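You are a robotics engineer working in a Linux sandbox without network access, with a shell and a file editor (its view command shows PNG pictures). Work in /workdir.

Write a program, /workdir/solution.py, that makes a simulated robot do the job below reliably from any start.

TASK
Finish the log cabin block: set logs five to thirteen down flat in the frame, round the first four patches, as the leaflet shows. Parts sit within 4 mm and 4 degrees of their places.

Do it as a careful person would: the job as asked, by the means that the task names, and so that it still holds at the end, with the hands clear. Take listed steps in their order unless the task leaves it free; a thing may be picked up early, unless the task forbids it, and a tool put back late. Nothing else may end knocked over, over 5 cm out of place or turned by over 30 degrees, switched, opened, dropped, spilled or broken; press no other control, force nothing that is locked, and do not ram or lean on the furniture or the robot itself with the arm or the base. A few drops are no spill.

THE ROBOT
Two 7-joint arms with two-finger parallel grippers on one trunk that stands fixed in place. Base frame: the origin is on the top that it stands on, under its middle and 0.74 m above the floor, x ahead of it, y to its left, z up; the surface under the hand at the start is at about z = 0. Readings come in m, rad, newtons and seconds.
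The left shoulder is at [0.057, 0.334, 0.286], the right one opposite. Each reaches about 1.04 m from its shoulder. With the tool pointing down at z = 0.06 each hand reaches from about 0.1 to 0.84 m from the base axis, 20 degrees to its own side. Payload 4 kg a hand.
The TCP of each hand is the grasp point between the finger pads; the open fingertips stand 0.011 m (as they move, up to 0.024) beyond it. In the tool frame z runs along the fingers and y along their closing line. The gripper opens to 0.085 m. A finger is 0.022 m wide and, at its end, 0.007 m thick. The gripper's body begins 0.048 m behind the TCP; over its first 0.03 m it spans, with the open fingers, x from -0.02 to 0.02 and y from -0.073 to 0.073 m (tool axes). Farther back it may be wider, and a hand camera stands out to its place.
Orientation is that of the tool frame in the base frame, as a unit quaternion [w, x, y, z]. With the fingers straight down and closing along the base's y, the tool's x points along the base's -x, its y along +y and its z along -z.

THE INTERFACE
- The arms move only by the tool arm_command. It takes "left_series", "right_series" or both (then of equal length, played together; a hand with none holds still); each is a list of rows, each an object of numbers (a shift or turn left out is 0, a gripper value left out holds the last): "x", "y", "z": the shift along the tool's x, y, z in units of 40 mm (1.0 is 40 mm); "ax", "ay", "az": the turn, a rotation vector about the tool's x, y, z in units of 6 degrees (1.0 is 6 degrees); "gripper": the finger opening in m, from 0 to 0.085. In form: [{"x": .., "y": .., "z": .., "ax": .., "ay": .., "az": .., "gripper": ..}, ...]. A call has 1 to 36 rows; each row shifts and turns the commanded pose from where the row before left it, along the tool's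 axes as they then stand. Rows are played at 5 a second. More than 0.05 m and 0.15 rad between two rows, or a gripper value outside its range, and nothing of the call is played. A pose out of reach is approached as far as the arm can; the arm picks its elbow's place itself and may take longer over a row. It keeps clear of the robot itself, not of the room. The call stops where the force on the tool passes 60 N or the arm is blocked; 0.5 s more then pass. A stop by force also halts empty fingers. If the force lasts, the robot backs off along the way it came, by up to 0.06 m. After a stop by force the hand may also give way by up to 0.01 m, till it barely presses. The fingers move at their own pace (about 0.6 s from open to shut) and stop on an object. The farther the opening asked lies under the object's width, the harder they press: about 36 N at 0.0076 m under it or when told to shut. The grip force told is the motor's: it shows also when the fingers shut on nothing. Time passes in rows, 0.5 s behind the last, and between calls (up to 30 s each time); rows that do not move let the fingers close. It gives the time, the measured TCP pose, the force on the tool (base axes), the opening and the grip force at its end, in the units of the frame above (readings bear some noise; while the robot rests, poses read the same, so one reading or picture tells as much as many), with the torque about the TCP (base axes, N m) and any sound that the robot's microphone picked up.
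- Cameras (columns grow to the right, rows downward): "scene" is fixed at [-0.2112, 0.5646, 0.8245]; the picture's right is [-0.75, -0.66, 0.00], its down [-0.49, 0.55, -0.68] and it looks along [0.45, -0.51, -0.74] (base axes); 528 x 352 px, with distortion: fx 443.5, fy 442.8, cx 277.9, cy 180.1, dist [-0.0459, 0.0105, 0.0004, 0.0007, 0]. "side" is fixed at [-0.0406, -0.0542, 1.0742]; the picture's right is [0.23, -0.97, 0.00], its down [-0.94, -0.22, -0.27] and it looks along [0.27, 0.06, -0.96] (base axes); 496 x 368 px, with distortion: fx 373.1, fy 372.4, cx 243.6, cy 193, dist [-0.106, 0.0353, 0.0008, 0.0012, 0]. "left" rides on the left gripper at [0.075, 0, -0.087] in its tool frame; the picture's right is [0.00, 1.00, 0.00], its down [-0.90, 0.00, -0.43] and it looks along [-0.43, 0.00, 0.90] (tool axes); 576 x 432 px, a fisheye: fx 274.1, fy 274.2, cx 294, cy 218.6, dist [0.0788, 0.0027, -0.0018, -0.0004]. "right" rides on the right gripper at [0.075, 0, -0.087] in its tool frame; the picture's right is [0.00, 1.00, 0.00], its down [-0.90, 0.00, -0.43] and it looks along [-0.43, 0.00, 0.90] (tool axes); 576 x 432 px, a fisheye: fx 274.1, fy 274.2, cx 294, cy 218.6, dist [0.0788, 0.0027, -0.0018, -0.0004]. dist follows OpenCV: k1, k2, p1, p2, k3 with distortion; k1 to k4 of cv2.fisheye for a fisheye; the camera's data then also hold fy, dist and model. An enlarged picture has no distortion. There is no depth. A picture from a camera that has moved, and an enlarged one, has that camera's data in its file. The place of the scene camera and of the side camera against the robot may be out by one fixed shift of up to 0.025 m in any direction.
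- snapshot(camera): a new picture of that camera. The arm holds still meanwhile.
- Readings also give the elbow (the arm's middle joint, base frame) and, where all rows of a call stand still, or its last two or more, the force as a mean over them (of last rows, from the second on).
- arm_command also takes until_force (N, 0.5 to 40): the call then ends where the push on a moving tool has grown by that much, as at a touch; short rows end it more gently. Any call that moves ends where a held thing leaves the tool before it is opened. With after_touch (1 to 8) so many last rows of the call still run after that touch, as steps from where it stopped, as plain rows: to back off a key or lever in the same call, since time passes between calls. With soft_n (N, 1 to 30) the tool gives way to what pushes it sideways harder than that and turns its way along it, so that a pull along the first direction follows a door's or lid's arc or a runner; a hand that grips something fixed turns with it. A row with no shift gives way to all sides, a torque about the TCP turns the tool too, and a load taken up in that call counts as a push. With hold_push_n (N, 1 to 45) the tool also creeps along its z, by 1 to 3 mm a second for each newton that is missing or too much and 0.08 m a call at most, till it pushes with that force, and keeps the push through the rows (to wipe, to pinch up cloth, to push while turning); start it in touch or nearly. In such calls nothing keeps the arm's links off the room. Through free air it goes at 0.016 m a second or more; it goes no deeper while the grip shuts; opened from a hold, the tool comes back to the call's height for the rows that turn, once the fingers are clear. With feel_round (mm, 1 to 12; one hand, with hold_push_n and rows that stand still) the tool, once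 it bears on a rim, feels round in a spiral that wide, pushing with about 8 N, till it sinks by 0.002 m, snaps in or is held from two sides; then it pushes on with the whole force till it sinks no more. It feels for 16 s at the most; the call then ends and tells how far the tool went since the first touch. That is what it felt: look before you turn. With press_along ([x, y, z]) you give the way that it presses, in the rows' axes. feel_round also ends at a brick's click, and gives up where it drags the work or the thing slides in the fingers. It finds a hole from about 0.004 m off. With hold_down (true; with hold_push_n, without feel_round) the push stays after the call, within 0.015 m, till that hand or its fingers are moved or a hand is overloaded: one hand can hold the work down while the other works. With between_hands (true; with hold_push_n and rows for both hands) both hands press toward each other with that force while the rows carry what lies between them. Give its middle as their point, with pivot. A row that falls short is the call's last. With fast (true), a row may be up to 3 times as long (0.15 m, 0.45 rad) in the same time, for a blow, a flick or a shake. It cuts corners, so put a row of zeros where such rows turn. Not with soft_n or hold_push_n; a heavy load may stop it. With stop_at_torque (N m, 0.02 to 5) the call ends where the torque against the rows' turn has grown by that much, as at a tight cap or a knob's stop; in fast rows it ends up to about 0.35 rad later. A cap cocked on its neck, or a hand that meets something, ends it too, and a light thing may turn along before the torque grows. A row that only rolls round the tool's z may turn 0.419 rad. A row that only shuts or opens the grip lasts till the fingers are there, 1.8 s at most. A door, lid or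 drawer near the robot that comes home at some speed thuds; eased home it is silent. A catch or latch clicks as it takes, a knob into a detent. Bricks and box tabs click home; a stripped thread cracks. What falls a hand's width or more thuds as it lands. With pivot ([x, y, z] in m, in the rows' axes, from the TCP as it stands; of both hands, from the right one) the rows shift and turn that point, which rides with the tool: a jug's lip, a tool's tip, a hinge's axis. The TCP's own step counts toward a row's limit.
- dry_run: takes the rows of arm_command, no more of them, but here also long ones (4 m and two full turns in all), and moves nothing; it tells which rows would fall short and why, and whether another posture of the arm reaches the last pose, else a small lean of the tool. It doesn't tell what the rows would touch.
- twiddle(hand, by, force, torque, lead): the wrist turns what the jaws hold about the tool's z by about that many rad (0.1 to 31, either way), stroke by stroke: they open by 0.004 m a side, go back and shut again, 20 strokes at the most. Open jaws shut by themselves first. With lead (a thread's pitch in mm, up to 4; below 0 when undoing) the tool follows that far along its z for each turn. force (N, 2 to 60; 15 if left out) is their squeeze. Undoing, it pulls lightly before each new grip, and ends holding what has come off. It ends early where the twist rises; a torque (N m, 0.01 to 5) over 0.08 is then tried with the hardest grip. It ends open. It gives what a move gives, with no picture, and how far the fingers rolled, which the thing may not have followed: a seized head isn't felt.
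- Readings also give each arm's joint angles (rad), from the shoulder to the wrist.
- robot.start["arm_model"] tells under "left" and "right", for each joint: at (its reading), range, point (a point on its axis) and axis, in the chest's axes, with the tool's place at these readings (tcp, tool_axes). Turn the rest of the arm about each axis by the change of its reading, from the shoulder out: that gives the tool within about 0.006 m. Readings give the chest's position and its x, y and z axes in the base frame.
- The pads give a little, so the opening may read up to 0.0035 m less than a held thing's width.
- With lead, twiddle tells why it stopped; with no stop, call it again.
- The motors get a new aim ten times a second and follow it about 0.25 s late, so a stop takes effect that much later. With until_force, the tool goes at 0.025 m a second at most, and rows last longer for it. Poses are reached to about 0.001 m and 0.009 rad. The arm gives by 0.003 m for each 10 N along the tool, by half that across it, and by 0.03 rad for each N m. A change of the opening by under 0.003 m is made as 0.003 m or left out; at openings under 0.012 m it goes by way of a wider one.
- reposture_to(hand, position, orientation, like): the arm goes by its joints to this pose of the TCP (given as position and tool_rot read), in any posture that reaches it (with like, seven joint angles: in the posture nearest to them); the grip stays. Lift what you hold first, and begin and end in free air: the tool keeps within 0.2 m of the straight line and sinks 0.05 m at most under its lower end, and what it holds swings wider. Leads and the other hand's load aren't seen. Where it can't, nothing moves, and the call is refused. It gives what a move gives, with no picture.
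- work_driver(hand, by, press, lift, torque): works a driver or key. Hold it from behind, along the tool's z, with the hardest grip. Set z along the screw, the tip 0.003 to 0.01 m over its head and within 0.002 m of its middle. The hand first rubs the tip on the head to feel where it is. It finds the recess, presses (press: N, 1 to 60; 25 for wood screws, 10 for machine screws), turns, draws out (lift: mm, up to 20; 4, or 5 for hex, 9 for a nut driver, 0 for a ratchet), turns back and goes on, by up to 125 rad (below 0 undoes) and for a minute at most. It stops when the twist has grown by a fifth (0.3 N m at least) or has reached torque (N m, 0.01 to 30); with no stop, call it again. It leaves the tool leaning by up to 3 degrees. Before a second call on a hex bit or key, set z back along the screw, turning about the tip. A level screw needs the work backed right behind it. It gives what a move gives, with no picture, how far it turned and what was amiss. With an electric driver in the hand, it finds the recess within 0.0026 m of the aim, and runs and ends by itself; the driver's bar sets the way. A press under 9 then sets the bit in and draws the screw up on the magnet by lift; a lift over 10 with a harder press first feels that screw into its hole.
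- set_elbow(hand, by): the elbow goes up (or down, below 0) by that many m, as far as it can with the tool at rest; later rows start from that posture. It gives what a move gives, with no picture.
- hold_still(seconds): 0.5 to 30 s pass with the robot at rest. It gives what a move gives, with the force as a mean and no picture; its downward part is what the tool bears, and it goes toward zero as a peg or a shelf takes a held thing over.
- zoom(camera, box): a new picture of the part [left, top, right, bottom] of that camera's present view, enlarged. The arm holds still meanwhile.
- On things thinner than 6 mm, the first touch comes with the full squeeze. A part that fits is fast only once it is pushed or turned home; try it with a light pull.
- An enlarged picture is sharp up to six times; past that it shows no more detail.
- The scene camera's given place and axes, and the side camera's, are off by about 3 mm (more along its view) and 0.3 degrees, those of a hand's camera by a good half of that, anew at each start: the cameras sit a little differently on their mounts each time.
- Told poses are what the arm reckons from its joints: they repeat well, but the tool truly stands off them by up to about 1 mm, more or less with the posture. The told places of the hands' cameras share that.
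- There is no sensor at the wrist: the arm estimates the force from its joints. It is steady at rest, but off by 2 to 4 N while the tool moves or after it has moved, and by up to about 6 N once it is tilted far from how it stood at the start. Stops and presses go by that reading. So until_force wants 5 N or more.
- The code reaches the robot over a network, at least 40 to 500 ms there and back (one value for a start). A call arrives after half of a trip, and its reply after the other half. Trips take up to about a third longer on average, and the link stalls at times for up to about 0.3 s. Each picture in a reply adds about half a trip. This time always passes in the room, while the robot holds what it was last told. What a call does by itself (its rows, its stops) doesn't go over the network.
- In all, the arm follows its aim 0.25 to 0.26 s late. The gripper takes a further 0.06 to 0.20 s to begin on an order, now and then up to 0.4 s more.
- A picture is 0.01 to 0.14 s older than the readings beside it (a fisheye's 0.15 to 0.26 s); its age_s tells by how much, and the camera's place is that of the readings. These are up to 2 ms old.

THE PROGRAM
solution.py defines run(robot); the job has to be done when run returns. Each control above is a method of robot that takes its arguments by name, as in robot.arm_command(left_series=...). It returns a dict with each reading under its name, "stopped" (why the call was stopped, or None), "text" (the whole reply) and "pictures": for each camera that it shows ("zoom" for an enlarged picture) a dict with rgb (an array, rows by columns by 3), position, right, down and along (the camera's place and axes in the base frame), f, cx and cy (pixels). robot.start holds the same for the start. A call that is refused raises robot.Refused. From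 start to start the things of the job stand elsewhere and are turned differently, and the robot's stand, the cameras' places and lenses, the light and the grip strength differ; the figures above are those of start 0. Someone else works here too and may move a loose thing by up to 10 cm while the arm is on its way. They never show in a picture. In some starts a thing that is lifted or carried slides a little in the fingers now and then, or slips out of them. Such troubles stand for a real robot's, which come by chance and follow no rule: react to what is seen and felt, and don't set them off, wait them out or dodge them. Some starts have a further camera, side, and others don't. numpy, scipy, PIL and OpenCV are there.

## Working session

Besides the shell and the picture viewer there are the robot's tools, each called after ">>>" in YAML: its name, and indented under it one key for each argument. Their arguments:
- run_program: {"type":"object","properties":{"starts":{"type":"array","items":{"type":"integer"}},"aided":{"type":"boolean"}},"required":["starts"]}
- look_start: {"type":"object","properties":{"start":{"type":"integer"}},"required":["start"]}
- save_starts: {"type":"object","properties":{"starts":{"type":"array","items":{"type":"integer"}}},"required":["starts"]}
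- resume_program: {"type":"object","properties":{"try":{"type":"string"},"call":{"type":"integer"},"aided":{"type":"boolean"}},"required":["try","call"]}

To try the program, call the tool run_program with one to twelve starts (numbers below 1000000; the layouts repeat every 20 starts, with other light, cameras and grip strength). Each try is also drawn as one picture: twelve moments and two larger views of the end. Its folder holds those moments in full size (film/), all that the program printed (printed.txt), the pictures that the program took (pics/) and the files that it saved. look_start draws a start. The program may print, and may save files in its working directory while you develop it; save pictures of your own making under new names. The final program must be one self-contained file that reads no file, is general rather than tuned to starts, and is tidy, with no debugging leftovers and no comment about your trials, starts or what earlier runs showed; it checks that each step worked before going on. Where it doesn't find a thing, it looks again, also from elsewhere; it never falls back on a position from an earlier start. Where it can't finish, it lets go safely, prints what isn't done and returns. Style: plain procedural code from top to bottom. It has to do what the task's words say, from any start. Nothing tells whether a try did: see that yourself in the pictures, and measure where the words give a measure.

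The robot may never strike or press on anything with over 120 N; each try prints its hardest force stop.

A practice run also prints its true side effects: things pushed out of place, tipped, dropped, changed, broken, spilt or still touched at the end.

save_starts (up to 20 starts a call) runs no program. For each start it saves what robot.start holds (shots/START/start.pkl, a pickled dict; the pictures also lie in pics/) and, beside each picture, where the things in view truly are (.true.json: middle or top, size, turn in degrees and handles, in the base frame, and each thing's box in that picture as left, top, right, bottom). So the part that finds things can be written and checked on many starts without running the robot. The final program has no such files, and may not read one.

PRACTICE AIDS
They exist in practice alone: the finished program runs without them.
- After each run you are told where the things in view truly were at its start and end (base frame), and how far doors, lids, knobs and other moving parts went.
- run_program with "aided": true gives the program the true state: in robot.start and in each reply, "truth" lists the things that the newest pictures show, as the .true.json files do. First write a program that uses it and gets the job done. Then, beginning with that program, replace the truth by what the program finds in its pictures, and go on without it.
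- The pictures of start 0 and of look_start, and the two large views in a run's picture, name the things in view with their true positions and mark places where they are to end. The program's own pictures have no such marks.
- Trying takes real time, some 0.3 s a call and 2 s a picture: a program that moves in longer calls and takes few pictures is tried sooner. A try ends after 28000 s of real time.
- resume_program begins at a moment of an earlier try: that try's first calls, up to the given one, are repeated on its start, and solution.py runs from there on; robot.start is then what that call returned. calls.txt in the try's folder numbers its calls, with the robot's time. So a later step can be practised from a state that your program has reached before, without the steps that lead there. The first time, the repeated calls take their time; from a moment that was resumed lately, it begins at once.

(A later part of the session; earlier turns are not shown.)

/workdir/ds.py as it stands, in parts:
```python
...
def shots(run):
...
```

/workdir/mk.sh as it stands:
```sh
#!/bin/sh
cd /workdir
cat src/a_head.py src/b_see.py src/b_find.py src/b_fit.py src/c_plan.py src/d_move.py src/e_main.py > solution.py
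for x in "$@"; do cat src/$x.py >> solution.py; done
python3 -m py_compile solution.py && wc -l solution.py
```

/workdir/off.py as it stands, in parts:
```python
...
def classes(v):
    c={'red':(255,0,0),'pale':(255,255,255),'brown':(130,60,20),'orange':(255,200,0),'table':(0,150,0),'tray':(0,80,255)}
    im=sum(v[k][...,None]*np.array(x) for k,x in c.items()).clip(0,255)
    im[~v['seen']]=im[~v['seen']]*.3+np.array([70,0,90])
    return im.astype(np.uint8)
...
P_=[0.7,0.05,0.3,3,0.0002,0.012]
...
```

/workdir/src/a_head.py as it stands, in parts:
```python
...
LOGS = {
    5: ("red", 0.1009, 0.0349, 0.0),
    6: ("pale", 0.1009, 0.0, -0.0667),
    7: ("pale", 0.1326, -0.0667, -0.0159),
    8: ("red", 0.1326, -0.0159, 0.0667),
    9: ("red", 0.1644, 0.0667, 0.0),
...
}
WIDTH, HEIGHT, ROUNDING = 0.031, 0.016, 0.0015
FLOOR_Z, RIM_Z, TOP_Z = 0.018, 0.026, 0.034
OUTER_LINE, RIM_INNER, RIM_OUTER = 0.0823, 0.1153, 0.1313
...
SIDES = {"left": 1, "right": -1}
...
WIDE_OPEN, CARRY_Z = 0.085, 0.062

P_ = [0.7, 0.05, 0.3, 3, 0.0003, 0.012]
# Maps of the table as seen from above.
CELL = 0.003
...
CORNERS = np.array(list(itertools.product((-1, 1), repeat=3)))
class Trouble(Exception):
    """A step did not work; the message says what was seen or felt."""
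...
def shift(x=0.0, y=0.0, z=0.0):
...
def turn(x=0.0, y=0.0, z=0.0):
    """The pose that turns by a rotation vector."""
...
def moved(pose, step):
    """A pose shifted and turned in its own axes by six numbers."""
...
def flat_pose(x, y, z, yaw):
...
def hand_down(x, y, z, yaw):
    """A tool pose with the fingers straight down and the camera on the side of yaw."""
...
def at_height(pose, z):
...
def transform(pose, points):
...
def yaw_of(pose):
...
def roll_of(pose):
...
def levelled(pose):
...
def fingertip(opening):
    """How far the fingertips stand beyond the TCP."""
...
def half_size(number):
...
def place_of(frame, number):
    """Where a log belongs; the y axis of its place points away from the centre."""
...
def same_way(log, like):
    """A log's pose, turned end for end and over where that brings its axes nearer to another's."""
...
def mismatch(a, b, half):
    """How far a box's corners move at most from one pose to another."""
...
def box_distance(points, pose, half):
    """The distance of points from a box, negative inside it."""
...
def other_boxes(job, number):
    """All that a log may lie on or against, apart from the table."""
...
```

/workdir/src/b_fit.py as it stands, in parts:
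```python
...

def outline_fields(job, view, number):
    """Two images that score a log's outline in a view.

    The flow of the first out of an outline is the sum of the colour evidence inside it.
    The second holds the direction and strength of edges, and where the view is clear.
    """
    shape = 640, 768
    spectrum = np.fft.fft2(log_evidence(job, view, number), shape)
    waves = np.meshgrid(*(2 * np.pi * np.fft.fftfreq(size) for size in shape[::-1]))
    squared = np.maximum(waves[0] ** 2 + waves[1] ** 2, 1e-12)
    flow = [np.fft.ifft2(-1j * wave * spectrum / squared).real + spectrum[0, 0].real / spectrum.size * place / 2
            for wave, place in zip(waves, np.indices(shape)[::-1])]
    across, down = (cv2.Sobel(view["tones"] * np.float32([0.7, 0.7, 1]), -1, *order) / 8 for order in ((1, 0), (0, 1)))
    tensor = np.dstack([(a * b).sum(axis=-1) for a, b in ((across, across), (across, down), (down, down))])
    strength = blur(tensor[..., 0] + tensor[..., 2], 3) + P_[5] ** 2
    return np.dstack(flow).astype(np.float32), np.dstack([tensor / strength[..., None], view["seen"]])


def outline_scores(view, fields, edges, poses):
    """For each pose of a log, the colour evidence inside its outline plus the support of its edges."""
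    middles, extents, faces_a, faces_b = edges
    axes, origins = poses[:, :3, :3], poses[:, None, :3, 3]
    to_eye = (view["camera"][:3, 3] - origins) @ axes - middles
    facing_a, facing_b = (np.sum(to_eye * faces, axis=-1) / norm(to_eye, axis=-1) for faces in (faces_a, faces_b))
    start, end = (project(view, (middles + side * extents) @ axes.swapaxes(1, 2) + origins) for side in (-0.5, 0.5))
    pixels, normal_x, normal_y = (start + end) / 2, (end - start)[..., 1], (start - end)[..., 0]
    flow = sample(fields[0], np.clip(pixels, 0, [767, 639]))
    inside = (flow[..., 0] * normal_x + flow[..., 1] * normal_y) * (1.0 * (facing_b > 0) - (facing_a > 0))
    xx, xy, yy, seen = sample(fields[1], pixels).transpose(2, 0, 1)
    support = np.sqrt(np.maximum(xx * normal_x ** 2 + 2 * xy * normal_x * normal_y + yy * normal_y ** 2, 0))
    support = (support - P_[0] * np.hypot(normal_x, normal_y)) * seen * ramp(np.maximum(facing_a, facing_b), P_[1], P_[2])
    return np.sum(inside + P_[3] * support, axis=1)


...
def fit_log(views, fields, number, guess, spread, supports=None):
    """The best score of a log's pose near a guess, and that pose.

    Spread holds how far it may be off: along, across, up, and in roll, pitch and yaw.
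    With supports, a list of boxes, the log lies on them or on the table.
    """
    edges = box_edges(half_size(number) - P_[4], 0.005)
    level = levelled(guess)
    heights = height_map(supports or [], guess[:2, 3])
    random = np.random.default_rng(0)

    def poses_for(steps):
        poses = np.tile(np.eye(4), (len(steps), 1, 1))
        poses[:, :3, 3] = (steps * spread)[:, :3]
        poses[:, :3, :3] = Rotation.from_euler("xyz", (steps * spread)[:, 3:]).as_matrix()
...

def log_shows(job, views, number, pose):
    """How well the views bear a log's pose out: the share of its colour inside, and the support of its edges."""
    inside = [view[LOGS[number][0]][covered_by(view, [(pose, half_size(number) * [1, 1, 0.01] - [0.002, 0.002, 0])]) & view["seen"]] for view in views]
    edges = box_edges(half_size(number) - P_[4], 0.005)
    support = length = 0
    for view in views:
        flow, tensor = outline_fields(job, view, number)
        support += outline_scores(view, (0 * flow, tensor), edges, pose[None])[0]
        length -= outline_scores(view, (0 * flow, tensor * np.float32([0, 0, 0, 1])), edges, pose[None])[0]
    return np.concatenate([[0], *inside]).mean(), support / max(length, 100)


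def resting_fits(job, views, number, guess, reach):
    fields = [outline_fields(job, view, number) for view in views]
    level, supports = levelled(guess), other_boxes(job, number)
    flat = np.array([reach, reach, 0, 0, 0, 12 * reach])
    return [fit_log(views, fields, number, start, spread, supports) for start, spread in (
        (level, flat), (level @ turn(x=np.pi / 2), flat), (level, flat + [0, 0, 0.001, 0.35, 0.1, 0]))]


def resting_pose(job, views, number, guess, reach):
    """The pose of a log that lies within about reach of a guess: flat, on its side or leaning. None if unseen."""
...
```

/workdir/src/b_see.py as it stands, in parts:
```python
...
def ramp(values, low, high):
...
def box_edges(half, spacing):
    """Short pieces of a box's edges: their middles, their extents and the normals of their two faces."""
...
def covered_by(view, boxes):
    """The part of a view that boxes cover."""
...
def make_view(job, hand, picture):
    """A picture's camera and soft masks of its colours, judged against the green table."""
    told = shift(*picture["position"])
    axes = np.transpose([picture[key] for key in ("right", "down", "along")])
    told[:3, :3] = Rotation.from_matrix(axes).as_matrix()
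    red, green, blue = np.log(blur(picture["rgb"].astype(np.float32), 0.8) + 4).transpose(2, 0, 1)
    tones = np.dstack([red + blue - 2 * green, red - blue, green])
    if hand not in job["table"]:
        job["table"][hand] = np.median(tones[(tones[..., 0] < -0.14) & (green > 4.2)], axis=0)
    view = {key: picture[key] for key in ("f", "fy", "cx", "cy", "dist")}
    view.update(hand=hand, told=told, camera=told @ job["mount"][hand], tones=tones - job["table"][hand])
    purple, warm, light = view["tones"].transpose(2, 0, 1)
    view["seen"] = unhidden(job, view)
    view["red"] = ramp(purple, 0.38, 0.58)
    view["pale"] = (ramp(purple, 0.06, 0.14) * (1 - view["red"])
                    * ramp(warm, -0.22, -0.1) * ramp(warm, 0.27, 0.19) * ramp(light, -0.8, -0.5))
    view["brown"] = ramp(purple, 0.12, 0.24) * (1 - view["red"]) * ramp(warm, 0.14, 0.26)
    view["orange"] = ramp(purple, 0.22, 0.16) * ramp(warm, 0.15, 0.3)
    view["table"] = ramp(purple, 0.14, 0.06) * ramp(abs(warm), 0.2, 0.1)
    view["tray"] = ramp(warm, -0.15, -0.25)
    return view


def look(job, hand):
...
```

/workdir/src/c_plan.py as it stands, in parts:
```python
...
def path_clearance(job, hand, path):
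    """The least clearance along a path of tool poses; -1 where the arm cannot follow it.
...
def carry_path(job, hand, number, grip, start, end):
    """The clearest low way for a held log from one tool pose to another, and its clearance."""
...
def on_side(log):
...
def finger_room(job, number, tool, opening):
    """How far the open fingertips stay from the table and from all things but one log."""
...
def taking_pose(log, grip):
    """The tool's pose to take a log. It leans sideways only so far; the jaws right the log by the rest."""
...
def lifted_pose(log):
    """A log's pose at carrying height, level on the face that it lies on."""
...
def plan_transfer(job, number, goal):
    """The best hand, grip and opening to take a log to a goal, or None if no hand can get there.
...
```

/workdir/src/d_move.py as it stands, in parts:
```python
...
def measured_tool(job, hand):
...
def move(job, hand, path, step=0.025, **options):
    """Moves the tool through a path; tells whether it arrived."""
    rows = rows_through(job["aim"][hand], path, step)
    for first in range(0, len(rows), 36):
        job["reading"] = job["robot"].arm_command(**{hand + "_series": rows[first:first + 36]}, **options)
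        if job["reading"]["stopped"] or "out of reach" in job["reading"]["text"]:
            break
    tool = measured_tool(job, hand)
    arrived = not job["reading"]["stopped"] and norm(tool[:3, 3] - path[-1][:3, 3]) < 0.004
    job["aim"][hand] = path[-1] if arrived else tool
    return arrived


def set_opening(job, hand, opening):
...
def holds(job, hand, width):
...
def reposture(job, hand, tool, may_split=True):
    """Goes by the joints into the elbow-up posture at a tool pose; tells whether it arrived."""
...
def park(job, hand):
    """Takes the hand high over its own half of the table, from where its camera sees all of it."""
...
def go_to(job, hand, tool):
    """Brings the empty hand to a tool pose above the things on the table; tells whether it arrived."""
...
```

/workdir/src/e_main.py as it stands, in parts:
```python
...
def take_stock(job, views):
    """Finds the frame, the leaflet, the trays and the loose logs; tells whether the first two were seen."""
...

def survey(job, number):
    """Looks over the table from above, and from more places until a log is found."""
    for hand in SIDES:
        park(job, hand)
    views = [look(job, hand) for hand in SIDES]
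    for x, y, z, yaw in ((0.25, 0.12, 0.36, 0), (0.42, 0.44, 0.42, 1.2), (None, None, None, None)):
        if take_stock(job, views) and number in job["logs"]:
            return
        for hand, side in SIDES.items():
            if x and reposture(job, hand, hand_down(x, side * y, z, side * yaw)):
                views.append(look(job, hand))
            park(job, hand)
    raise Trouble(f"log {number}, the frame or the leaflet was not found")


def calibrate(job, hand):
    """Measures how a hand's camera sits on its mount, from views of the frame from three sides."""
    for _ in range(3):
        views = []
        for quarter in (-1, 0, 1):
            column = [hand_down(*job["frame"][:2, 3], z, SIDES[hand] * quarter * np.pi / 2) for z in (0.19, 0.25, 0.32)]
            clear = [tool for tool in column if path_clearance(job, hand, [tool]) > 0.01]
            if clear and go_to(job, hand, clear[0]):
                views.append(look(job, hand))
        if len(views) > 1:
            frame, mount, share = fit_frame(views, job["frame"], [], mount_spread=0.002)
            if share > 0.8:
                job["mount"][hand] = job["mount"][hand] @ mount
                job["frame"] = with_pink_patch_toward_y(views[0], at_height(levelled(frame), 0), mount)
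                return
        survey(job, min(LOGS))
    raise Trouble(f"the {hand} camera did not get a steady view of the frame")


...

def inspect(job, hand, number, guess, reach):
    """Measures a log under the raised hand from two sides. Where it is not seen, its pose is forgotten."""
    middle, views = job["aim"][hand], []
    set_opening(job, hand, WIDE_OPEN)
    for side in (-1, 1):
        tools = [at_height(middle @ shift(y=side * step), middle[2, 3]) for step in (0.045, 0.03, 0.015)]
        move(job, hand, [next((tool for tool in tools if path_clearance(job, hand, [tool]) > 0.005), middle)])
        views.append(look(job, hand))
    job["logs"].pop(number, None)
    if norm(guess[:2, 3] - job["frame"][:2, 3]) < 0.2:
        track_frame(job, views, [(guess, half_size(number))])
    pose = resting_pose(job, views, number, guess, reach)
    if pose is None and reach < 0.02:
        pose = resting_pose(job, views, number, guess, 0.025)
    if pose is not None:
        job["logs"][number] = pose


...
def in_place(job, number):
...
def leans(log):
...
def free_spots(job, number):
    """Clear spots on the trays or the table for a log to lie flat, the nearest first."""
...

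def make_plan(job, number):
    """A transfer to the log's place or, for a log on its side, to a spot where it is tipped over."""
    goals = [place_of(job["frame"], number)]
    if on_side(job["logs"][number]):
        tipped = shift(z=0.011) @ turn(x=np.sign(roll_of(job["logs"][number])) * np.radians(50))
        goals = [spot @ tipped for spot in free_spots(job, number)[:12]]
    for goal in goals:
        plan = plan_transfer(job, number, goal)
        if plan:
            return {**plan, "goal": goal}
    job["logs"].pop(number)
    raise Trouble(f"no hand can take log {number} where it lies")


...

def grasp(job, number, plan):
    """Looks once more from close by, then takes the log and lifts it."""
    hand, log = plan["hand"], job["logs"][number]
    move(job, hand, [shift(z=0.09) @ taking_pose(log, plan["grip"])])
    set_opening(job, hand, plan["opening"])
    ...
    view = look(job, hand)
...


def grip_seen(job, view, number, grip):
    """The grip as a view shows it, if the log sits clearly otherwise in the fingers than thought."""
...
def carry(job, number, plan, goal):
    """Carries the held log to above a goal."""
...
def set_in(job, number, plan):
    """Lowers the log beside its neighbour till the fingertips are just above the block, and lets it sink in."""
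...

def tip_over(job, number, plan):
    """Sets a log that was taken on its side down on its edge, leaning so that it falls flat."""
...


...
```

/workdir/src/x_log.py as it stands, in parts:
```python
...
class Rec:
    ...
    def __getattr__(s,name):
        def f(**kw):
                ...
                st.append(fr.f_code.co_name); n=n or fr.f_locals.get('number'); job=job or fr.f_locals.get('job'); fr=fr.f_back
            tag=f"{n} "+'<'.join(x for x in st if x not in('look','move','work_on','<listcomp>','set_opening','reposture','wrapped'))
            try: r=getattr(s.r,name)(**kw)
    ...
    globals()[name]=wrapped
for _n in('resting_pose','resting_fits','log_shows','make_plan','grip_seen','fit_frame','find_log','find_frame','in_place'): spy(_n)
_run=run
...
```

```bash
cd /workdir && cp -r src src_bak1 && python3 - <<'E'
import re
def sub(f,a,b,n=1):
    s=open(f).read(); assert s.count(a)>=1,(f,a); open(f,'w').write(s.replace(a,b) if n==0 else s.replace(a,b,n))
A,B,Fi,F,C,D,M=[f'src/{x}.py' for x in('a_head','b_see','b_find','b_fit','c_plan','d_move','e_main')]
sub(A,'P_ = [0.7, 0.05, 0.3, 3, 0.0003, 0.012]\n','')
sub(A,'WIDTH, HEIGHT, ROUNDING = 0.031, 0.016, 0.0015','WIDTH, HEIGHT, EDGE_INSET = 0.031, 0.016, 0.0003')
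sub(B,'''    view["orange"] = ramp(purple, 0.22, 0.16) * ramp(warm, 0.15, 0.3)\n''','')
sub(F,'P_[5] ** 2','0.012 ** 2')
sub(F,'''    support = (support - P_[0] * np.hypot(normal_x, normal_y)) * seen * ramp(np.maximum(facing_a, facing_b), P_[1], P_[2])
    return np.sum(inside + P_[3] * support, axis=1)''','''    shown = seen * ramp(np.maximum(facing_a, facing_b), 0.05, 0.3)
    return np.sum(inside + 3 * shown * (support - 0.7 * np.hypot(normal_x, normal_y)), axis=1)''')
sub(F,'box_edges(half_size(number) - P_[4], 0.005)','log_edges(number)',0)
sub(M,'box_edges(half_size(number) - P_[4], 0.005)','log_edges(number)',0)
sub(F,'+ P_[4]','+ EDGE_INSET')
sub(F,'def outline_fields(','''def log_edges(number):
    """A log's edges as they show, a little inside its box since they are rounded."""
    return box_edges(half_size(number) - EDGE_INSET, 0.005)


def outline_fields(''')
s=open(F).read(); i=s.index('def log_shows'); j=s.index('def resting_fits')
s=s[:i]+'''def log_shows(job, views, number, pose):
    """How well the views bear a log's pose out: the share of its colour inside, and the support of its edges."""
    core, edges = half_size(number) - [0.002, 0.002, HEIGHT / 2], log_edges(number)
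    colours, support, length = [0], 0, 0
    for view in views:
        colours += list(view[LOGS[number][0]][covered_by(view, [(pose, core)]) & view["seen"]])
        flow, tensor = outline_fields(job, view, number)
        support += outline_scores(view, (0 * flow, tensor), edges, pose[None])[0]
        length -= outline_scores(view, (0 * flow, tensor * np.float32([0, 0, 0, 1])), edges, pose[None])[0]
    return np.mean(colours), support / max(length, 100)


'''+s[j:]
open(F,'w').write(s)
sub(D,'''    arrived = not job["reading"]["stopped"] and norm(tool[:3, 3] - path[-1][:3, 3]) < 0.004
    job["aim"][hand] = path[-1] if arrived else tool
    return arrived
''','''    miss = np.inf if job["reading"]["stopped"] else norm(tool[:3, 3] - path[-1][:3, 3])
    job["aim"][hand] = path[-1] if miss < 0.0015 else tool
    return miss < 0.004
''')
s=open(M).read()
i=s.index('def survey'); j=s.index('def calibrate')
s=s[:i]+'''def survey(job, number):
    """Looks over the table from above, and from more places until a log is found."""
    for hand in SIDES:
        park(job, hand)
    views = [look(job, hand) for hand in SIDES]
    lookouts = [(0.25, 0.12, 0.36, 0), (0.44, 0.3, 0.42, 0.5)]
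    while not (take_stock(job, views) and number in job["logs"]):
        if not lookouts:
            raise Trouble(f"log {number}, the frame or the leaflet was not found")
        x, y, z, yaw = lookouts.pop(0)
        for hand, side in SIDES.items():
            if reposture(job, hand, hand_down(x, side * y, z, side * yaw)):
                views.append(look(job, hand))
            park(job, hand)


'''+s[j:]
s=s.replace('''    if norm(guess[:2, 3] - job["frame"][:2, 3]) < 0.2:
''','''    if by_frame(job, guess):
''')
s=s.replace('''def inspect(''','''def by_frame(job, log):
    return abs((inv(job["frame"]) @ log)[:2, 3]).max() < RIM_OUTER + WIDTH


def inspect(''')
i=s.index('def make_plan'); j=s.index('def grasp(')
s=s[:i]+'''def make_plan(job, number, aside):
    """A transfer to the log's place, or else to a free spot: to set it aside or to tip it off its side."""
    log, goals = job["logs"][number], [place_of(job["frame"], number)]
    if on_side(log):
        tipped = shift(z=0.011) @ turn(x=np.sign(roll_of(log)) * np.radians(50))
        goals = [spot @ tipped for spot in free_spots(job, number)]
    elif aside:
        goals = free_spots(job, number)
    for goal in goals[:12]:
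        plan = plan_transfer(job, number, goal)
        if plan:
            return {**plan, "goal": goal}
    del job["logs"][number]
    raise Trouble(f"no hand can take log {number} where it lies")


def approach(job, number, aside):
    """Brings a hand over a log and measures the log, until the plan suits how it lies."""
    for _ in range(4):
        expected, plan = job["logs"][number], make_plan(job, number, aside)
        hand, tool = plan["hand"], taking_pose(expected, plan["grip"])
        if not go_to(job, hand, shift(z=0.09) @ tool):
            job["barred"].append((hand, tool))
            raise Trouble(f"the hand did not get over log {number}")
        set_opening(job, hand, plan["opening"])
        plain = not leans(expected) and not by_frame(job, expected)
        log = resting_pose(job, [look(job, hand)], number, expected, 0.008) if plain else None
        if log is None or leans(log):
            inspect(job, hand, number, expected, 0.008)
            if number not in job["logs"]:
                raise Trouble(f"log {number} is not where it was")
            log = same_way(job["logs"][number], expected)
        job["logs"][number] = log
        change = mismatch(expected, log, half_size(number))
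        room = finger_room(job, number, taking_pose(log, plan["grip"]), plan["opening"])
        if change < 0.004 and room > plan["fingers"] - 0.001 or change < 0.015 and room > 0.002:
            return plan
    raise Trouble(f"log {number} did not lie still")


'''+s[j:]
i=s.index('def tip_over')
s=s[:i]+'''def set_aside(job, number, plan):
    """Sets the log down at the plan's goal. One that was taken on its side leans there so that it falls flat."""
    hand = plan["hand"]
    carry(job, number, plan, plan["goal"])
    move(job, hand, [plan["goal"] @ plan["end_for_end"] @ plan["grip"]], step=0.006, until_force=10)
    set_opening(job, hand, plan["width"] + 0.012)
    move(job, hand, [job["aim"][hand] @ shift(z=-0.04)], step=0.012)
    move(job, hand, [lifted_pose(plan["goal"] @ plan["end_for_end"]) @ plan["grip"]])


def let_go(job, hand):
    """Sets down what the hand still holds, opens it, and raises it."""
    if holds(job, hand, WIDTH) or holds(job, hand, HEIGHT):
        move(job, hand, [at_height(job["aim"][hand], 0.028)], step=0.005, until_force=8)
        set_opening(job, hand, job["reading"][hand + "_width"] + 0.01)
    if job["aim"][hand][2, 3] < 0.13:
        move(job, hand, [at_height(job["aim"][hand], 0.145)])


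def transfer(job, number, plan, aside):
    """Takes a log, sets it in its place or aside, and looks where it has come to lie."""
    hand, reach = plan["hand"], 0.02
    try:
        grasp(job, number, plan)
        if aside or plan["width"] == HEIGHT:
            set_aside(job, number, plan)
        else:
            plan["grip"] = grip_seen(job, look(job, hand), number, plan["grip"])
            line_up(job, number, plan)
            set_in(job, number, plan)
            reach = 0.004
    except Trouble as trouble:
        print(trouble)
    guess = job["logs"].get(number, job["aim"][hand] @ inv(plan["grip"]))
    let_go(job, hand)
    inspect(job, hand, number, guess, reach)


# ---------------------------------------------------------------- sliding a log that the fingers cannot take

def slide_goal(job, number, aside):
    """The log's place if it can slide there, or else the nearest pose at which the fingers have room."""
    log, half, boxes = job["logs"][number], half_size(number), other_boxes(job, number)
    start = at_height(levelled(log), transform(log, CORNERS * half)[:, 2].min() + HEIGHT / 2)
    outline = box_edges(half - [0, 0, 0.003], 0.005)[0]

    def way_is_free(step):
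        poses = [moved(start, part * np.array(step)) for part in np.linspace(0, 1, 9)]
        gaps = [min(box_distance(transform(pose, outline), *box).min() for box in boxes) for pose in poses]
        return gaps[-1] > -0.0005 and min(gaps) > min(gaps[0], 0) - 0.002

    place = same_way(place_of(job["frame"], number), start)
    home = inv(start) @ place
    if not aside and mismatch(start, place, half) < 0.06 and way_is_free([*home[:2, 3], 0, 0, 0, yaw_of(home)]):
        return place
    grips = [hand_down(part * half[0], 0, 0.0015 + fingertip(WIDTH), 0) for part in (-0.4, 0, 0.4)]
    for step in sorted(itertools.product(np.arange(-0.1, 0.101, 0.01), np.arange(-0.02, 0.021, 0.004)), key=norm):
        goal = start @ shift(*step)
        room = max(finger_room(job, number, goal @ grip, WIDTH + 0.012) for grip in grips)
        if norm(step) > 0.003 and room > 0.001 and way_is_free([*step, 0, 0, 0, 0]):
            return goal
    raise Trouble(f"log {number} is hemmed in")


def slide(job, number, aside):
    """Slides a log under the open fingertips, which press lightly on its top, and looks where it lies then."""
    log, goal, opening = job["logs"][number], slide_goal(job, number, aside), 0.06
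    top = transform(log, CORNERS * [opening / 2, WIDTH / 2, HEIGHT / 2])[:, 2].max()
    choices = []
    for hand, side in itertools.product(SIDES, (-1, 1)):
        start, end = (hand_down(*pose[:2, 3], top + fingertip(opening), yaw_of(pose) + side * np.pi / 2)
                      for pose in (log, goal))
        room = min(path_clearance(job, hand, [shift(z=0.09) @ start, start, end, shift(z=0.09) @ end]), 0.02)
        choices.append((room + 0.001 * (job["aim"][hand][2, 3] < 0.3), room, hand, start, end))
    _, room, hand, start, end = max(choices, key=lambda choice: choice[0])
    if room <= 0 or not go_to(job, hand, shift(z=0.09) @ start):
        raise Trouble(f"no hand can slide log {number}")
    set_opening(job, hand, opening)
    move(job, hand, [shift(z=0.005) @ start], step=0.015, until_force=12)
    move(job, hand, [shift(z=-0.012) @ start], step=0.002, until_force=5)
    if job["reading"]["stopped"]:
        end = at_height(end, job["aim"][hand][2, 3])
        move(job, hand, [job["aim"][hand], end, end, end], step=0.002, hold_push_n=7)
    let_go(job, hand)
    inspect(job, hand, number, goal, 0.008)


# ---------------------------------------------------------------- the job

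def work_on(job, number, aside=False):
    """Works on a log until it is seen in its place, or aside if that is asked; tells whether it was."""
    job["barred"] = []
    for _ in range(6):
        try:
            if number not in job["logs"]:
                survey(job, number)
            plan = approach(job, number, aside)
            if in_place(job, number):
                pass
            elif plan["fingers"] > 0.0005:
                transfer(job, number, plan, aside)
            else:
                slide(job, number, aside)
        except Trouble as trouble:
            print(trouble)
        if in_place(job, number):
            del job["logs"][number]
            job["laid"].append(number)
            return True
        if aside and number in job["logs"] and not by_frame(job, job["logs"][number]):
            return True
    return False


def lay(job, number):
    """Lays a log. If it does not go in, it is set aside while the logs round its place are put right."""
    job["logs"].pop(number, None)
    for _ in range(3):
        if number in job["laid"] or work_on(job, number):
            return
        if work_on(job, number, aside=True):
            for earlier in job["laid"][-4:]:
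                job["laid"].remove(earlier)
                job["logs"][earlier] = place_of(job["frame"], earlier)
                if not work_on(job, earlier):
                    raise Trouble(f"log {earlier} did not get back into its place")
    raise Trouble(f"log {number} did not get into its place")


def run(robot):
    job = dict(robot=robot, reading=robot.start, table={}, mount={hand: np.eye(4) for hand in SIDES},
               frame=None, leaflet=None, logs={}, laid=[], barred=[])
    job["aim"] = {hand: measured_tool(job, hand) for hand in SIDES}
    try:
        survey(job, min(LOGS))
        for hand in SIDES:
            calibrate(job, hand)
        for number in LOGS:
            lay(job, number)
        for hand in SIDES:
            park(job, hand)
    except (Trouble, robot.Refused) as trouble:
        print(f"Stopped: {trouble}. Not laid: logs {[number for number in LOGS if number not in job['laid']]}.")
        for hand in SIDES:
            let_go(job, hand)
'''
open(M,'w').write(s)
E
sed -i "/^P_=/,/P_\[int/d" off.py; sed -i "s/'orange':(255,200,0),//" off.py
cat > src/x_drop.py <<'E'


# test harness: the first carry of each log ends in a drop somewhere in or near the frame
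_line_up=line_up; DONE=set()
def line_up(job, number, plan):
    if number in DONE: return _line_up(job, number, plan)
    DONE.add(number); R=job['robot']; hand=plan['hand']
    rng=np.random.default_rng([SEED,number,int(abs(R.start['left_position'][1])*1e4),int(abs(R.start['right_joint angles'][0])*1e3)])
    place=place_of(job['frame'],number); kind=rng.choice(KINDS)
    for _ in range(30):
        u=lambda a:rng.uniform(-a,a)
        if kind=='near': goal=place@flat_pose(u(.008),u(.008),0,u(.06))
        if kind=='mid': goal=place@flat_pose(u(.03),u(.03),0,u(.3))
        if kind=='far': goal=place@flat_pose(u(.08),u(.1),0,u(.8))
        if kind=='side': goal=place@flat_pose(u(.04),u(.06),0,u(.3))
        over=shift(z=CARRY_Z-goal[2,3])@goal@plan['end_for_end']@plan['grip']
        if carry_path(job,hand,number,plan['grip'],job['aim'][hand],over)[1]>0.01: break
    carry(job,number,plan,goal)
    if kind=='side':
        t=shift(z=0.01)@job['aim'][hand]@inv(plan['grip'])@turn(x=rng.choice([-1,1])*0.8)@plan['grip']
        if path_clearance(job,hand,[t])>0.01: move(job,hand,[t])
    set_opening(job,hand,0.045); move(job,hand,[shift(z=0.02)@job['aim'][hand]]); set_opening(job,hand,0.02)
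    t=shift(u(.025),u(.025))@lifted_pose(goal@plan['end_for_end']@turn(z=u(.15)))@plan['grip']; t=shift(z=0.02)@t
    if path_clearance(job,hand,[t])>0.01: move(job,hand,[t])
    raise Trouble(f'D{number}{kind}')
SEED=1; KINDS=['near','near','mid','mid','far','side']
E
sed -i "s/'in_place'): spy/'in_place','slide_goal'): spy/; s/'look','move','work_on',/'look','move','work_on','lay',/" src/x_log.py
./mk.sh x_drop x_log
```

```text
1333 solution.py
```

>>> run_program:
  starts: [42,45,48,49,51,53]
  aided: true

```text
start 42: the program ran to its end; ended at 1278 s after 446 calls; force stops 0; side effects: none; picture: runs/013_start42/film.png
truly, at the start (base frame, m): block frame middle [0.32, -0.023, 0.017], turned -86.0 degrees; pale flowered log middle [0.082, 0.142, 0.008], turned -126.0 degrees; dark striped log middle [0.275, 0.244, 0.016], turned 88.0 degrees; dotted log middle [0.349, 0.266, 0.016], turned -89.0 degrees; pale striped log middle [0.603, 0.308, 0.008], turned 111.0 degrees; checked log middle [0.413, 0.226, 0.016], turned 75.0 degrees; flowered log middle [0.233, -0.369, 0.016], turned -71.0 degrees; pale dotted log middle [0.3, -0.331, 0.016], turned -89.0 degrees; dark leafy log middle [0.362, -0.337, 0.016], turned -88.0 degrees; plain log middle [0.424, -0.327, 0.016], turned -90.0 degrees; teal log tray middle [0.331, -0.334, 0.006], turned -88.0 degrees; log cabin leaflet middle [0.629, -0.03, 0.133], turned -90.0 degrees; blue log tray middle [0.349, 0.27, 0.006], turned -90.0 degrees
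truly, at the end (base frame, m): block frame middle [0.32, -0.023, 0.017], turned -86.0 degrees; pale flowered log middle [0.082, 0.142, 0.008], turned -126.0 degrees; dark striped log middle [0.275, 0.244, 0.016], turned 88.0 degrees; dotted log middle [0.327, -0.056, 0.034], turned -176.0 degrees; pale striped log middle [0.603, 0.308, 0.008], turned 111.0 degrees; checked log middle [0.413, 0.226, 0.016], turned 75.0 degrees; flowered log middle [0.233, -0.369, 0.016], turned -71.0 degrees; pale dotted log middle [0.3, -0.331, 0.016], turned -89.0 degrees; dark leafy log middle [0.362, -0.337, 0.016], turned -88.0 degrees; plain log middle [0.424, -0.327, 0.016], turned -90.0 degrees
D5near
log 5 did not come up
no hand can take log 5 where it lies
no hand can take log 5 where it lies
no hand can take log 5 where it lies
no hand can take log 5 where it lies
no hand can take log 5 where it lies
no hand can take log 5 where it lies
no hand can take log 5 where it lies
no hand can take log 5 where it lies
no hand can take log 5 where it lies
no hand can take log 5 where it lies
no hand can take log 5 where it lies
no hand can take log 5 where it lies
no hand can take log 5 where it lies
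no hand can take log 5 where it lies
no hand can take log 5 where it lies
no hand can take log 5 where it lies
no hand can take log 5 where it lies
no hand can take log 5 where it lies
no hand can take log 5 where it lies
no hand can take log 5 where it lies
no hand can take log 5 where it lies
no hand can take log 5 where it lies
no hand can take log 5 where it lies
no hand can take log 5 where it lies
no hand can take log 5 where it lies
no hand can take log 5 where it lies
no hand can take log 5 where it lies
no hand can take log 5 where it lies
no hand can take log 5 where it lies
no hand can take log 5 where it lies
no hand can take log 5 where it lies
no hand can take log 5 where it lies
no hand can take log 5 where it lies
no hand can take log 5 where it lies
Stopped: log 5 did not get into its place. Not laid: logs [5, 6, 7, 8, 9, 10, 11, 12, 13].
real 2195

start 45: the program ran to its end; ended at 2327 s after 1138 calls; force stops 0; side effects: none; picture: runs/013_start45/film.png
truly, at the start (base frame, m): block frame middle [0.318, -0.05, 0.017], turned -90.0 degrees; pale flowered log middle [0.223, 0.252, 0.016], turned -90.0 degrees; dark striped log middle [0.285, 0.258, 0.016], turned -93.0 degrees; dotted log middle [0.347, 0.248, 0.016], turned -91.0 degrees; pale striped log middle [0.409, 0.254, 0.016], turned -94.0 degrees; checked log middle [0.471, 0.244, 0.016], turned -91.0 degrees; flowered log middle [0.236, -0.368, 0.016], turned 81.0 degrees; pale dotted log middle [0.313, -0.273, 0.016], turned 94.0 degrees; dark leafy log middle [0.38, -0.334, 0.016], turned -89.0 degrees; plain log middle [0.442, -0.326, 0.016], turned -92.0 degrees; blue log tray middle [0.347, 0.252, 0.006], turned -92.0 degrees; log cabin leaflet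 middle [0.629, -0.007, 0.133], turned -88.0 degrees; teal log tray middle [0.349, -0.33, 0.006], turned -90.0 degrees
truly, at the end (base frame, m): block frame middle [0.319, -0.05, 0.017], turned -90.0 degrees; pale flowered log middle [0.301, 0.018, 0.026], turned -179.0 degrees; dark striped log middle [0.285, 0.258, 0.016], turned -93.0 degrees; dotted log middle [0.319, -0.084, 0.026], turned -180.0 degrees; pale striped log middle [0.41, 0.254, 0.016], turned -93.0 degrees; checked log middle [0.385, -0.033, 0.026], turned -90.0 degrees; flowered log middle [0.318, -0.118, 0.026], turned -178.0 degrees; pale dotted log middle [0.252, -0.052, 0.026], turned 91.0 degrees; dark leafy log middle [0.38, -0.334, 0.016], turned -89.0 degrees; plain log middle [0.442, -0.326, 0.016], turned -92.0 degrees; teal log tray middle [0.349, -0.33, 0.006], turned -90.0 degrees; log cabin leaflet middle [0.629, -0.007, 0.133], turned -88.0 degrees; blue log tray middle [0.347, 0.252, 0.006], turned -92.0 degrees
log 5 was moved
the fingers met something beside log 5
D5mid
D6far
the fingers met something beside log 6
the fingers met something beside log 6
the fingers met something beside log 6
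the fingers met something beside log 6
the fingers met something beside log 6
no hand can take log 6 where it lies
no hand can take log 6 where it lies
the fingers met something beside log 6
the fingers met something beside log 6
the fingers met something beside log 6
the fingers met something beside log 6
the fingers met something beside log 6
log 6 did not get to its place
D7near
D8mid
D9mid
Stopped: log 9 did not get back into its place. Not laid: logs [9, 10, 11, 12, 13].
real 3067

start 48: the program ran to its end; ended at 1540 s after 726 calls; force stops 0; side effects: none; picture: runs/013_start48/film.png
truly, at the start (base frame, m): block frame middle [0.348, 0.071, 0.017], turned -96.0 degrees; pale flowered log middle [0.134, 0.218, 0.008], turned 71.0 degrees; dark striped log middle [0.287, 0.374, 0.016], turned -91.0 degrees; dotted log middle [0.349, 0.366, 0.016], turned -89.0 degrees; pale striped log middle [0.411, 0.374, 0.016], turned -92.0 degrees; checked log middle [0.618, 0.386, 0.008], turned -124.0 degrees; flowered log middle [0.239, -0.241, 0.016], turned -88.0 degrees; pale dotted log middle [0.289, -0.273, 0.016], turned 96.0 degrees; dark leafy log middle [0.363, -0.239, 0.016], turned -89.0 degrees; plain log middle [0.425, -0.231, 0.016], turned -91.0 degrees; log cabin leaflet middle [0.63, 0.047, 0.133], turned -90.0 degrees; teal log tray middle [0.332, -0.236, 0.006], turned -89.0 degrees; blue log tray middle [0.349, 0.37, 0.006], turned -90.0 degrees
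truly, at the end (base frame, m): block frame middle [0.348, 0.071, 0.017], turned -96.0 degrees; pale flowered log middle [0.339, 0.139, 0.026], turned -6.0 degrees; dark striped log middle [0.448, 0.077, 0.026], turned -96.0 degrees; dotted log middle [0.344, 0.037, 0.026], turned 174.0 degrees; pale striped log middle [0.25, 0.082, 0.026], turned -96.0 degrees; checked log middle [0.416, 0.079, 0.026], turned -96.0 degrees; flowered log middle [0.341, 0.005, 0.026], turned -6.0 degrees; pale dotted log middle [0.282, 0.077, 0.026], turned 84.0 degrees; dark leafy log middle [0.338, -0.027, 0.026], turned -6.0 degrees; plain log middle [0.342, 0.17, 0.026], turned -6.0 degrees
D5mid
log 6 was moved
D6near
D7mid
D8mid
the fingers met something beside log 8
the fingers met something beside log 8
the fingers met something beside log 8
D9far
D10far
D11far
D12near
D13near
real 2041

start 49: the program ran to its end; ended at 3363 s after 1405 calls; force stops 0; side effects: none; picture: runs/013_start49/film.png
truly, at the start (base frame, m): block frame middle [0.277, 0.12, 0.017], turned -3.0 degrees; pale flowered log middle [0.156, 0.434, 0.016], turned -86.0 degrees; dark striped log middle [0.218, 0.445, 0.016], turned -88.0 degrees; dotted log middle [0.28, 0.44, 0.016], turned -87.0 degrees; pale striped log middle [0.448, 0.158, 0.008], turned -90.0 degrees; checked log middle [0.404, 0.445, 0.016], turned -86.0 degrees; flowered log middle [0.467, -0.201, 0.008], turned -94.0 degrees; pale dotted log middle [0.258, -0.165, 0.016], turned -91.0 degrees; dark leafy log middle [0.32, -0.173, 0.016], turned -89.0 degrees; plain log middle [0.382, -0.164, 0.016], turned -92.0 degrees; log cabin leaflet middle [0.582, 0.137, 0.133], turned -91.0 degrees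; teal log tray middle [0.289, -0.169, 0.006], turned -90.0 degrees; blue log tray middle [0.28, 0.444, 0.006], turned -87.0 degrees
truly, at the end (base frame, m): block frame middle [0.277, 0.12, 0.017], turned -3.0 degrees; pale flowered log middle [0.209, 0.11, 0.026], turned 87.0 degrees; dark striped log middle [0.218, 0.445, 0.016], turned -88.0 degrees; dotted log middle [0.313, 0.116, 0.026], turned -93.0 degrees; pale striped log middle [0.268, 0.023, 0.033], turned 178.0 degrees; checked log middle [0.265, 0.187, 0.026], turned 175.0 degrees; flowered log middle [0.345, 0.117, 0.026], turned -93.0 degrees; pale dotted log middle [0.274, 0.052, 0.026], turned -4.0 degrees; dark leafy log middle [0.32, -0.173, 0.016], turned -89.0 degrees; plain log middle [0.382, -0.164, 0.016], turned -92.0 degrees
D5near
D6side
D7near
D8far
D9near
log 10 did not come up
D10near
no hand can take log 10 where it lies
log 10, the frame or the leaflet was not found
log 10, the frame or the leaflet was not found
log 10, the frame or the leaflet was not found
log 10, the frame or the leaflet was not found
log 10, the frame or the leaflet was not found
log 10, the frame or the leaflet was not found
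log 10, the frame or the leaflet was not found
log 10, the frame or the leaflet was not found
log 10, the frame or the leaflet was not found
log 10, the frame or the leaflet was not found
log 10, the frame or the leaflet was not found
log 10, the frame or the leaflet was not found
log 10, the frame or the leaflet was not found
log 10, the frame or the leaflet was not found
log 10, the frame or the leaflet was not found
log 10, the frame or the leaflet was not found
log 10, the frame or the leaflet was not found
log 10, the frame or the leaflet was not found
log 10, the frame or the leaflet was not found
log 10, the frame or the leaflet was not found
log 10, the frame or the leaflet was not found
log 10, the frame or the leaflet was not found
log 10, the frame or the leaflet was not found
log 10, the frame or the leaflet was not found
log 10, the frame or the leaflet was not found
log 10, the frame or the leaflet was not found
log 10, the frame or the leaflet was not found
log 10, the frame or the leaflet was not found
log 10, the frame or the leaflet was not found
log 10, the frame or the leaflet was not found
log 10, the frame or the leaflet was not found
log 10, the frame or the leaflet was not found
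log 10, the frame or the leaflet was not found
Stopped: log 10 did not get into its place. Not laid: logs [10, 11, 12, 13].
real 4854

start 51: the program ran to its end; ended at 2034 s after 1062 calls; force stops 0; side effects: none; picture: runs/013_start51/film.png
truly, at the start (base frame, m): block frame middle [0.357, -0.029, 0.017], turned -82.0 degrees; pale flowered log middle [0.442, 0.289, 0.016], turned -100.0 degrees; dark striped log middle [0.318, 0.332, 0.016], turned -90.0 degrees; dotted log middle [0.38, 0.325, 0.016], turned -88.0 degrees; pale striped log middle [0.143, 0.265, 0.008], turned 89.0 degrees; checked log middle [0.504, 0.329, 0.016], turned -88.0 degrees; flowered log middle [0.125, -0.108, 0.008], turned -66.0 degrees; pale dotted log middle [0.318, -0.326, 0.016], turned -91.0 degrees; dark leafy log middle [0.38, -0.334, 0.016], turned -90.0 degrees; plain log middle [0.442, -0.326, 0.016], turned -92.0 degrees; log cabin leaflet middle [0.631, -0.038, 0.133], turned -90.0 degrees; teal log tray middle [0.349, -0.33, 0.006], turned -90.0 degrees; blue log tray middle [0.38, 0.329, 0.006], turned -89.0 degrees
truly, at the end (base frame, m): block frame middle [0.357, -0.029, 0.017], turned -82.0 degrees; pale flowered log middle [0.35, 0.048, 0.026], turned -179.0 degrees; dark striped log middle [0.318, 0.332, 0.016], turned -90.0 degrees; dotted log middle [0.364, -0.063, 0.026], turned -171.0 degrees; pale striped log middle [0.143, 0.265, 0.008], turned 89.0 degrees; checked log middle [0.504, 0.329, 0.016], turned -88.0 degrees; flowered log middle [0.125, -0.108, 0.008], turned -66.0 degrees; pale dotted log middle [0.291, -0.037, 0.026], turned -82.0 degrees; dark leafy log middle [0.38, -0.334, 0.016], turned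 -89.0 degrees; plain log middle [0.442, -0.326, 0.016], turned -92.0 degrees; blue log tray middle [0.38, 0.329, 0.006], turned -89.0 degrees; log cabin leaflet middle [0.631, -0.038, 0.133], turned -90.0 degrees; teal log tray middle [0.349, -0.33, 0.006], turned -90.0 degrees
D5mid
D6near
log 7 was moved
D7mid
the fingers met something beside log 7
the fingers met something beside log 7
the fingers met something beside log 7
the fingers met something beside log 7
the fingers met something beside log 7
the fingers met something beside log 7
the fingers met something beside log 7
the fingers met something beside log 7
the fingers met something beside log 7
the fingers met something beside log 7
the fingers met something beside log 7
the fingers met something beside log 7
the fingers met something beside log 7
the fingers met something beside log 7
the fingers met something beside log 7
the fingers met something beside log 7
the fingers met something beside log 7
the fingers met something beside log 7
the fingers met something beside log 7
the fingers met something beside log 7
the fingers met something beside log 7
the fingers met something beside log 7
the fingers met something beside log 7
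the fingers met something beside log 7
the fingers met something beside log 7
the fingers met something beside log 7
the fingers met something beside log 7
the fingers met something beside log 7
the fingers met something beside log 7
the fingers met something beside log 7
the fingers met something beside log 7
the fingers met something beside log 7
the fingers met something beside log 7
the fingers met something beside log 7
Stopped: log 7 did not get into its place. Not laid: logs [7, 8, 9, 10, 11, 12, 13].
real 2872

start 53: the program ran to its end; ended at 2793 s after 1512 calls; force stops 0; side effects: none; picture: runs/013_start53/film.png
truly, at the start (base frame, m): block frame middle [0.298, -0.037, 0.017], turned -86.0 degrees; pale flowered log middle [0.093, 0.206, 0.008], turned 41.0 degrees; dark striped log middle [0.287, 0.274, 0.016], turned -91.0 degrees; dotted log middle [0.349, 0.266, 0.016], turned -89.0 degrees; pale striped log middle [0.411, 0.274, 0.016], turned -92.0 degrees; checked log middle [0.473, 0.266, 0.016], turned -89.0 degrees; flowered log middle [0.246, -0.373, 0.016], turned -88.0 degrees; pale dotted log middle [0.308, -0.365, 0.016], turned -91.0 degrees; dark leafy log middle [0.37, -0.372, 0.016], turned -89.0 degrees; plain log middle [0.444, -0.379, 0.016], turned 74.0 degrees; log cabin leaflet middle [0.628, -0.058, 0.133], turned -87.0 degrees; teal log tray middle [0.339, -0.368, 0.006], turned -90.0 degrees; blue log tray middle [0.349, 0.27, 0.006], turned -90.0 degrees
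truly, at the end (base frame, m): block frame middle [0.298, -0.037, 0.017], turned -86.0 degrees; pale flowered log middle [0.277, 0.028, 0.026], turned 4.0 degrees; dark striped log middle [0.395, -0.014, 0.026], turned -86.0 degrees; dotted log middle [0.301, -0.071, 0.026], turned -175.0 degrees; pale striped log middle [0.201, -0.045, 0.026], turned -86.0 degrees; checked log middle [0.364, -0.016, 0.026], turned -85.0 degrees; flowered log middle [0.304, -0.104, 0.026], turned 3.0 degrees; pale dotted log middle [0.232, -0.041, 0.026], turned -85.0 degrees; dark leafy log middle [0.33, -0.195, 0.008], turned 4.0 degrees; plain log middle [0.275, 0.06, 0.026], turned -176.0 degrees; teal log tray middle [0.339, -0.368, 0.006], turned -90.0 degrees; log cabin leaflet middle [0.628, -0.058, 0.133], turned -87.0 degrees; blue log tray middle [0.349, 0.27, 0.006], turned -90.0 degrees
D5side
D6mid
D7side
D8far
D9near
D10far
D11near
D12far
D13mid
the fingers met something beside log 13
the fingers met something beside log 13
the fingers met something beside log 13
the fingers met something beside log 13
the fingers met something beside log 13
the fingers met something beside log 13
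the fingers met something beside log 13
the fingers met something beside log 13
the fingers met something beside log 13
the fingers met something beside log 13
the fingers met something beside log 13
the fingers met something beside log 13
the fingers met something beside log 13
the fingers met something beside log 13
the fingers met something beside log 13
the fingers met something beside log 13
the fingers met something beside log 13
the fingers met something beside log 13
the fingers met something beside log 13
the fingers met something beside log 13
the fingers met something beside log 13
the fingers met something beside log 13
the fingers met something beside log 13
the fingers met something beside log 13
the fingers met something beside log 13
the fingers met something beside log 13
the fingers met something beside log 13
the fingers met something beside log 13
the fingers met something beside log 13
the fingers met something beside log 13
the fingers met something beside log 13
the fingers met something beside log 13
the fingers met something beside log 13
the fingers met something beside log 13
the fingers met something beside log 13
Stopped: log 13 did not get into its place. Not laid: logs [13].
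real 3876
```

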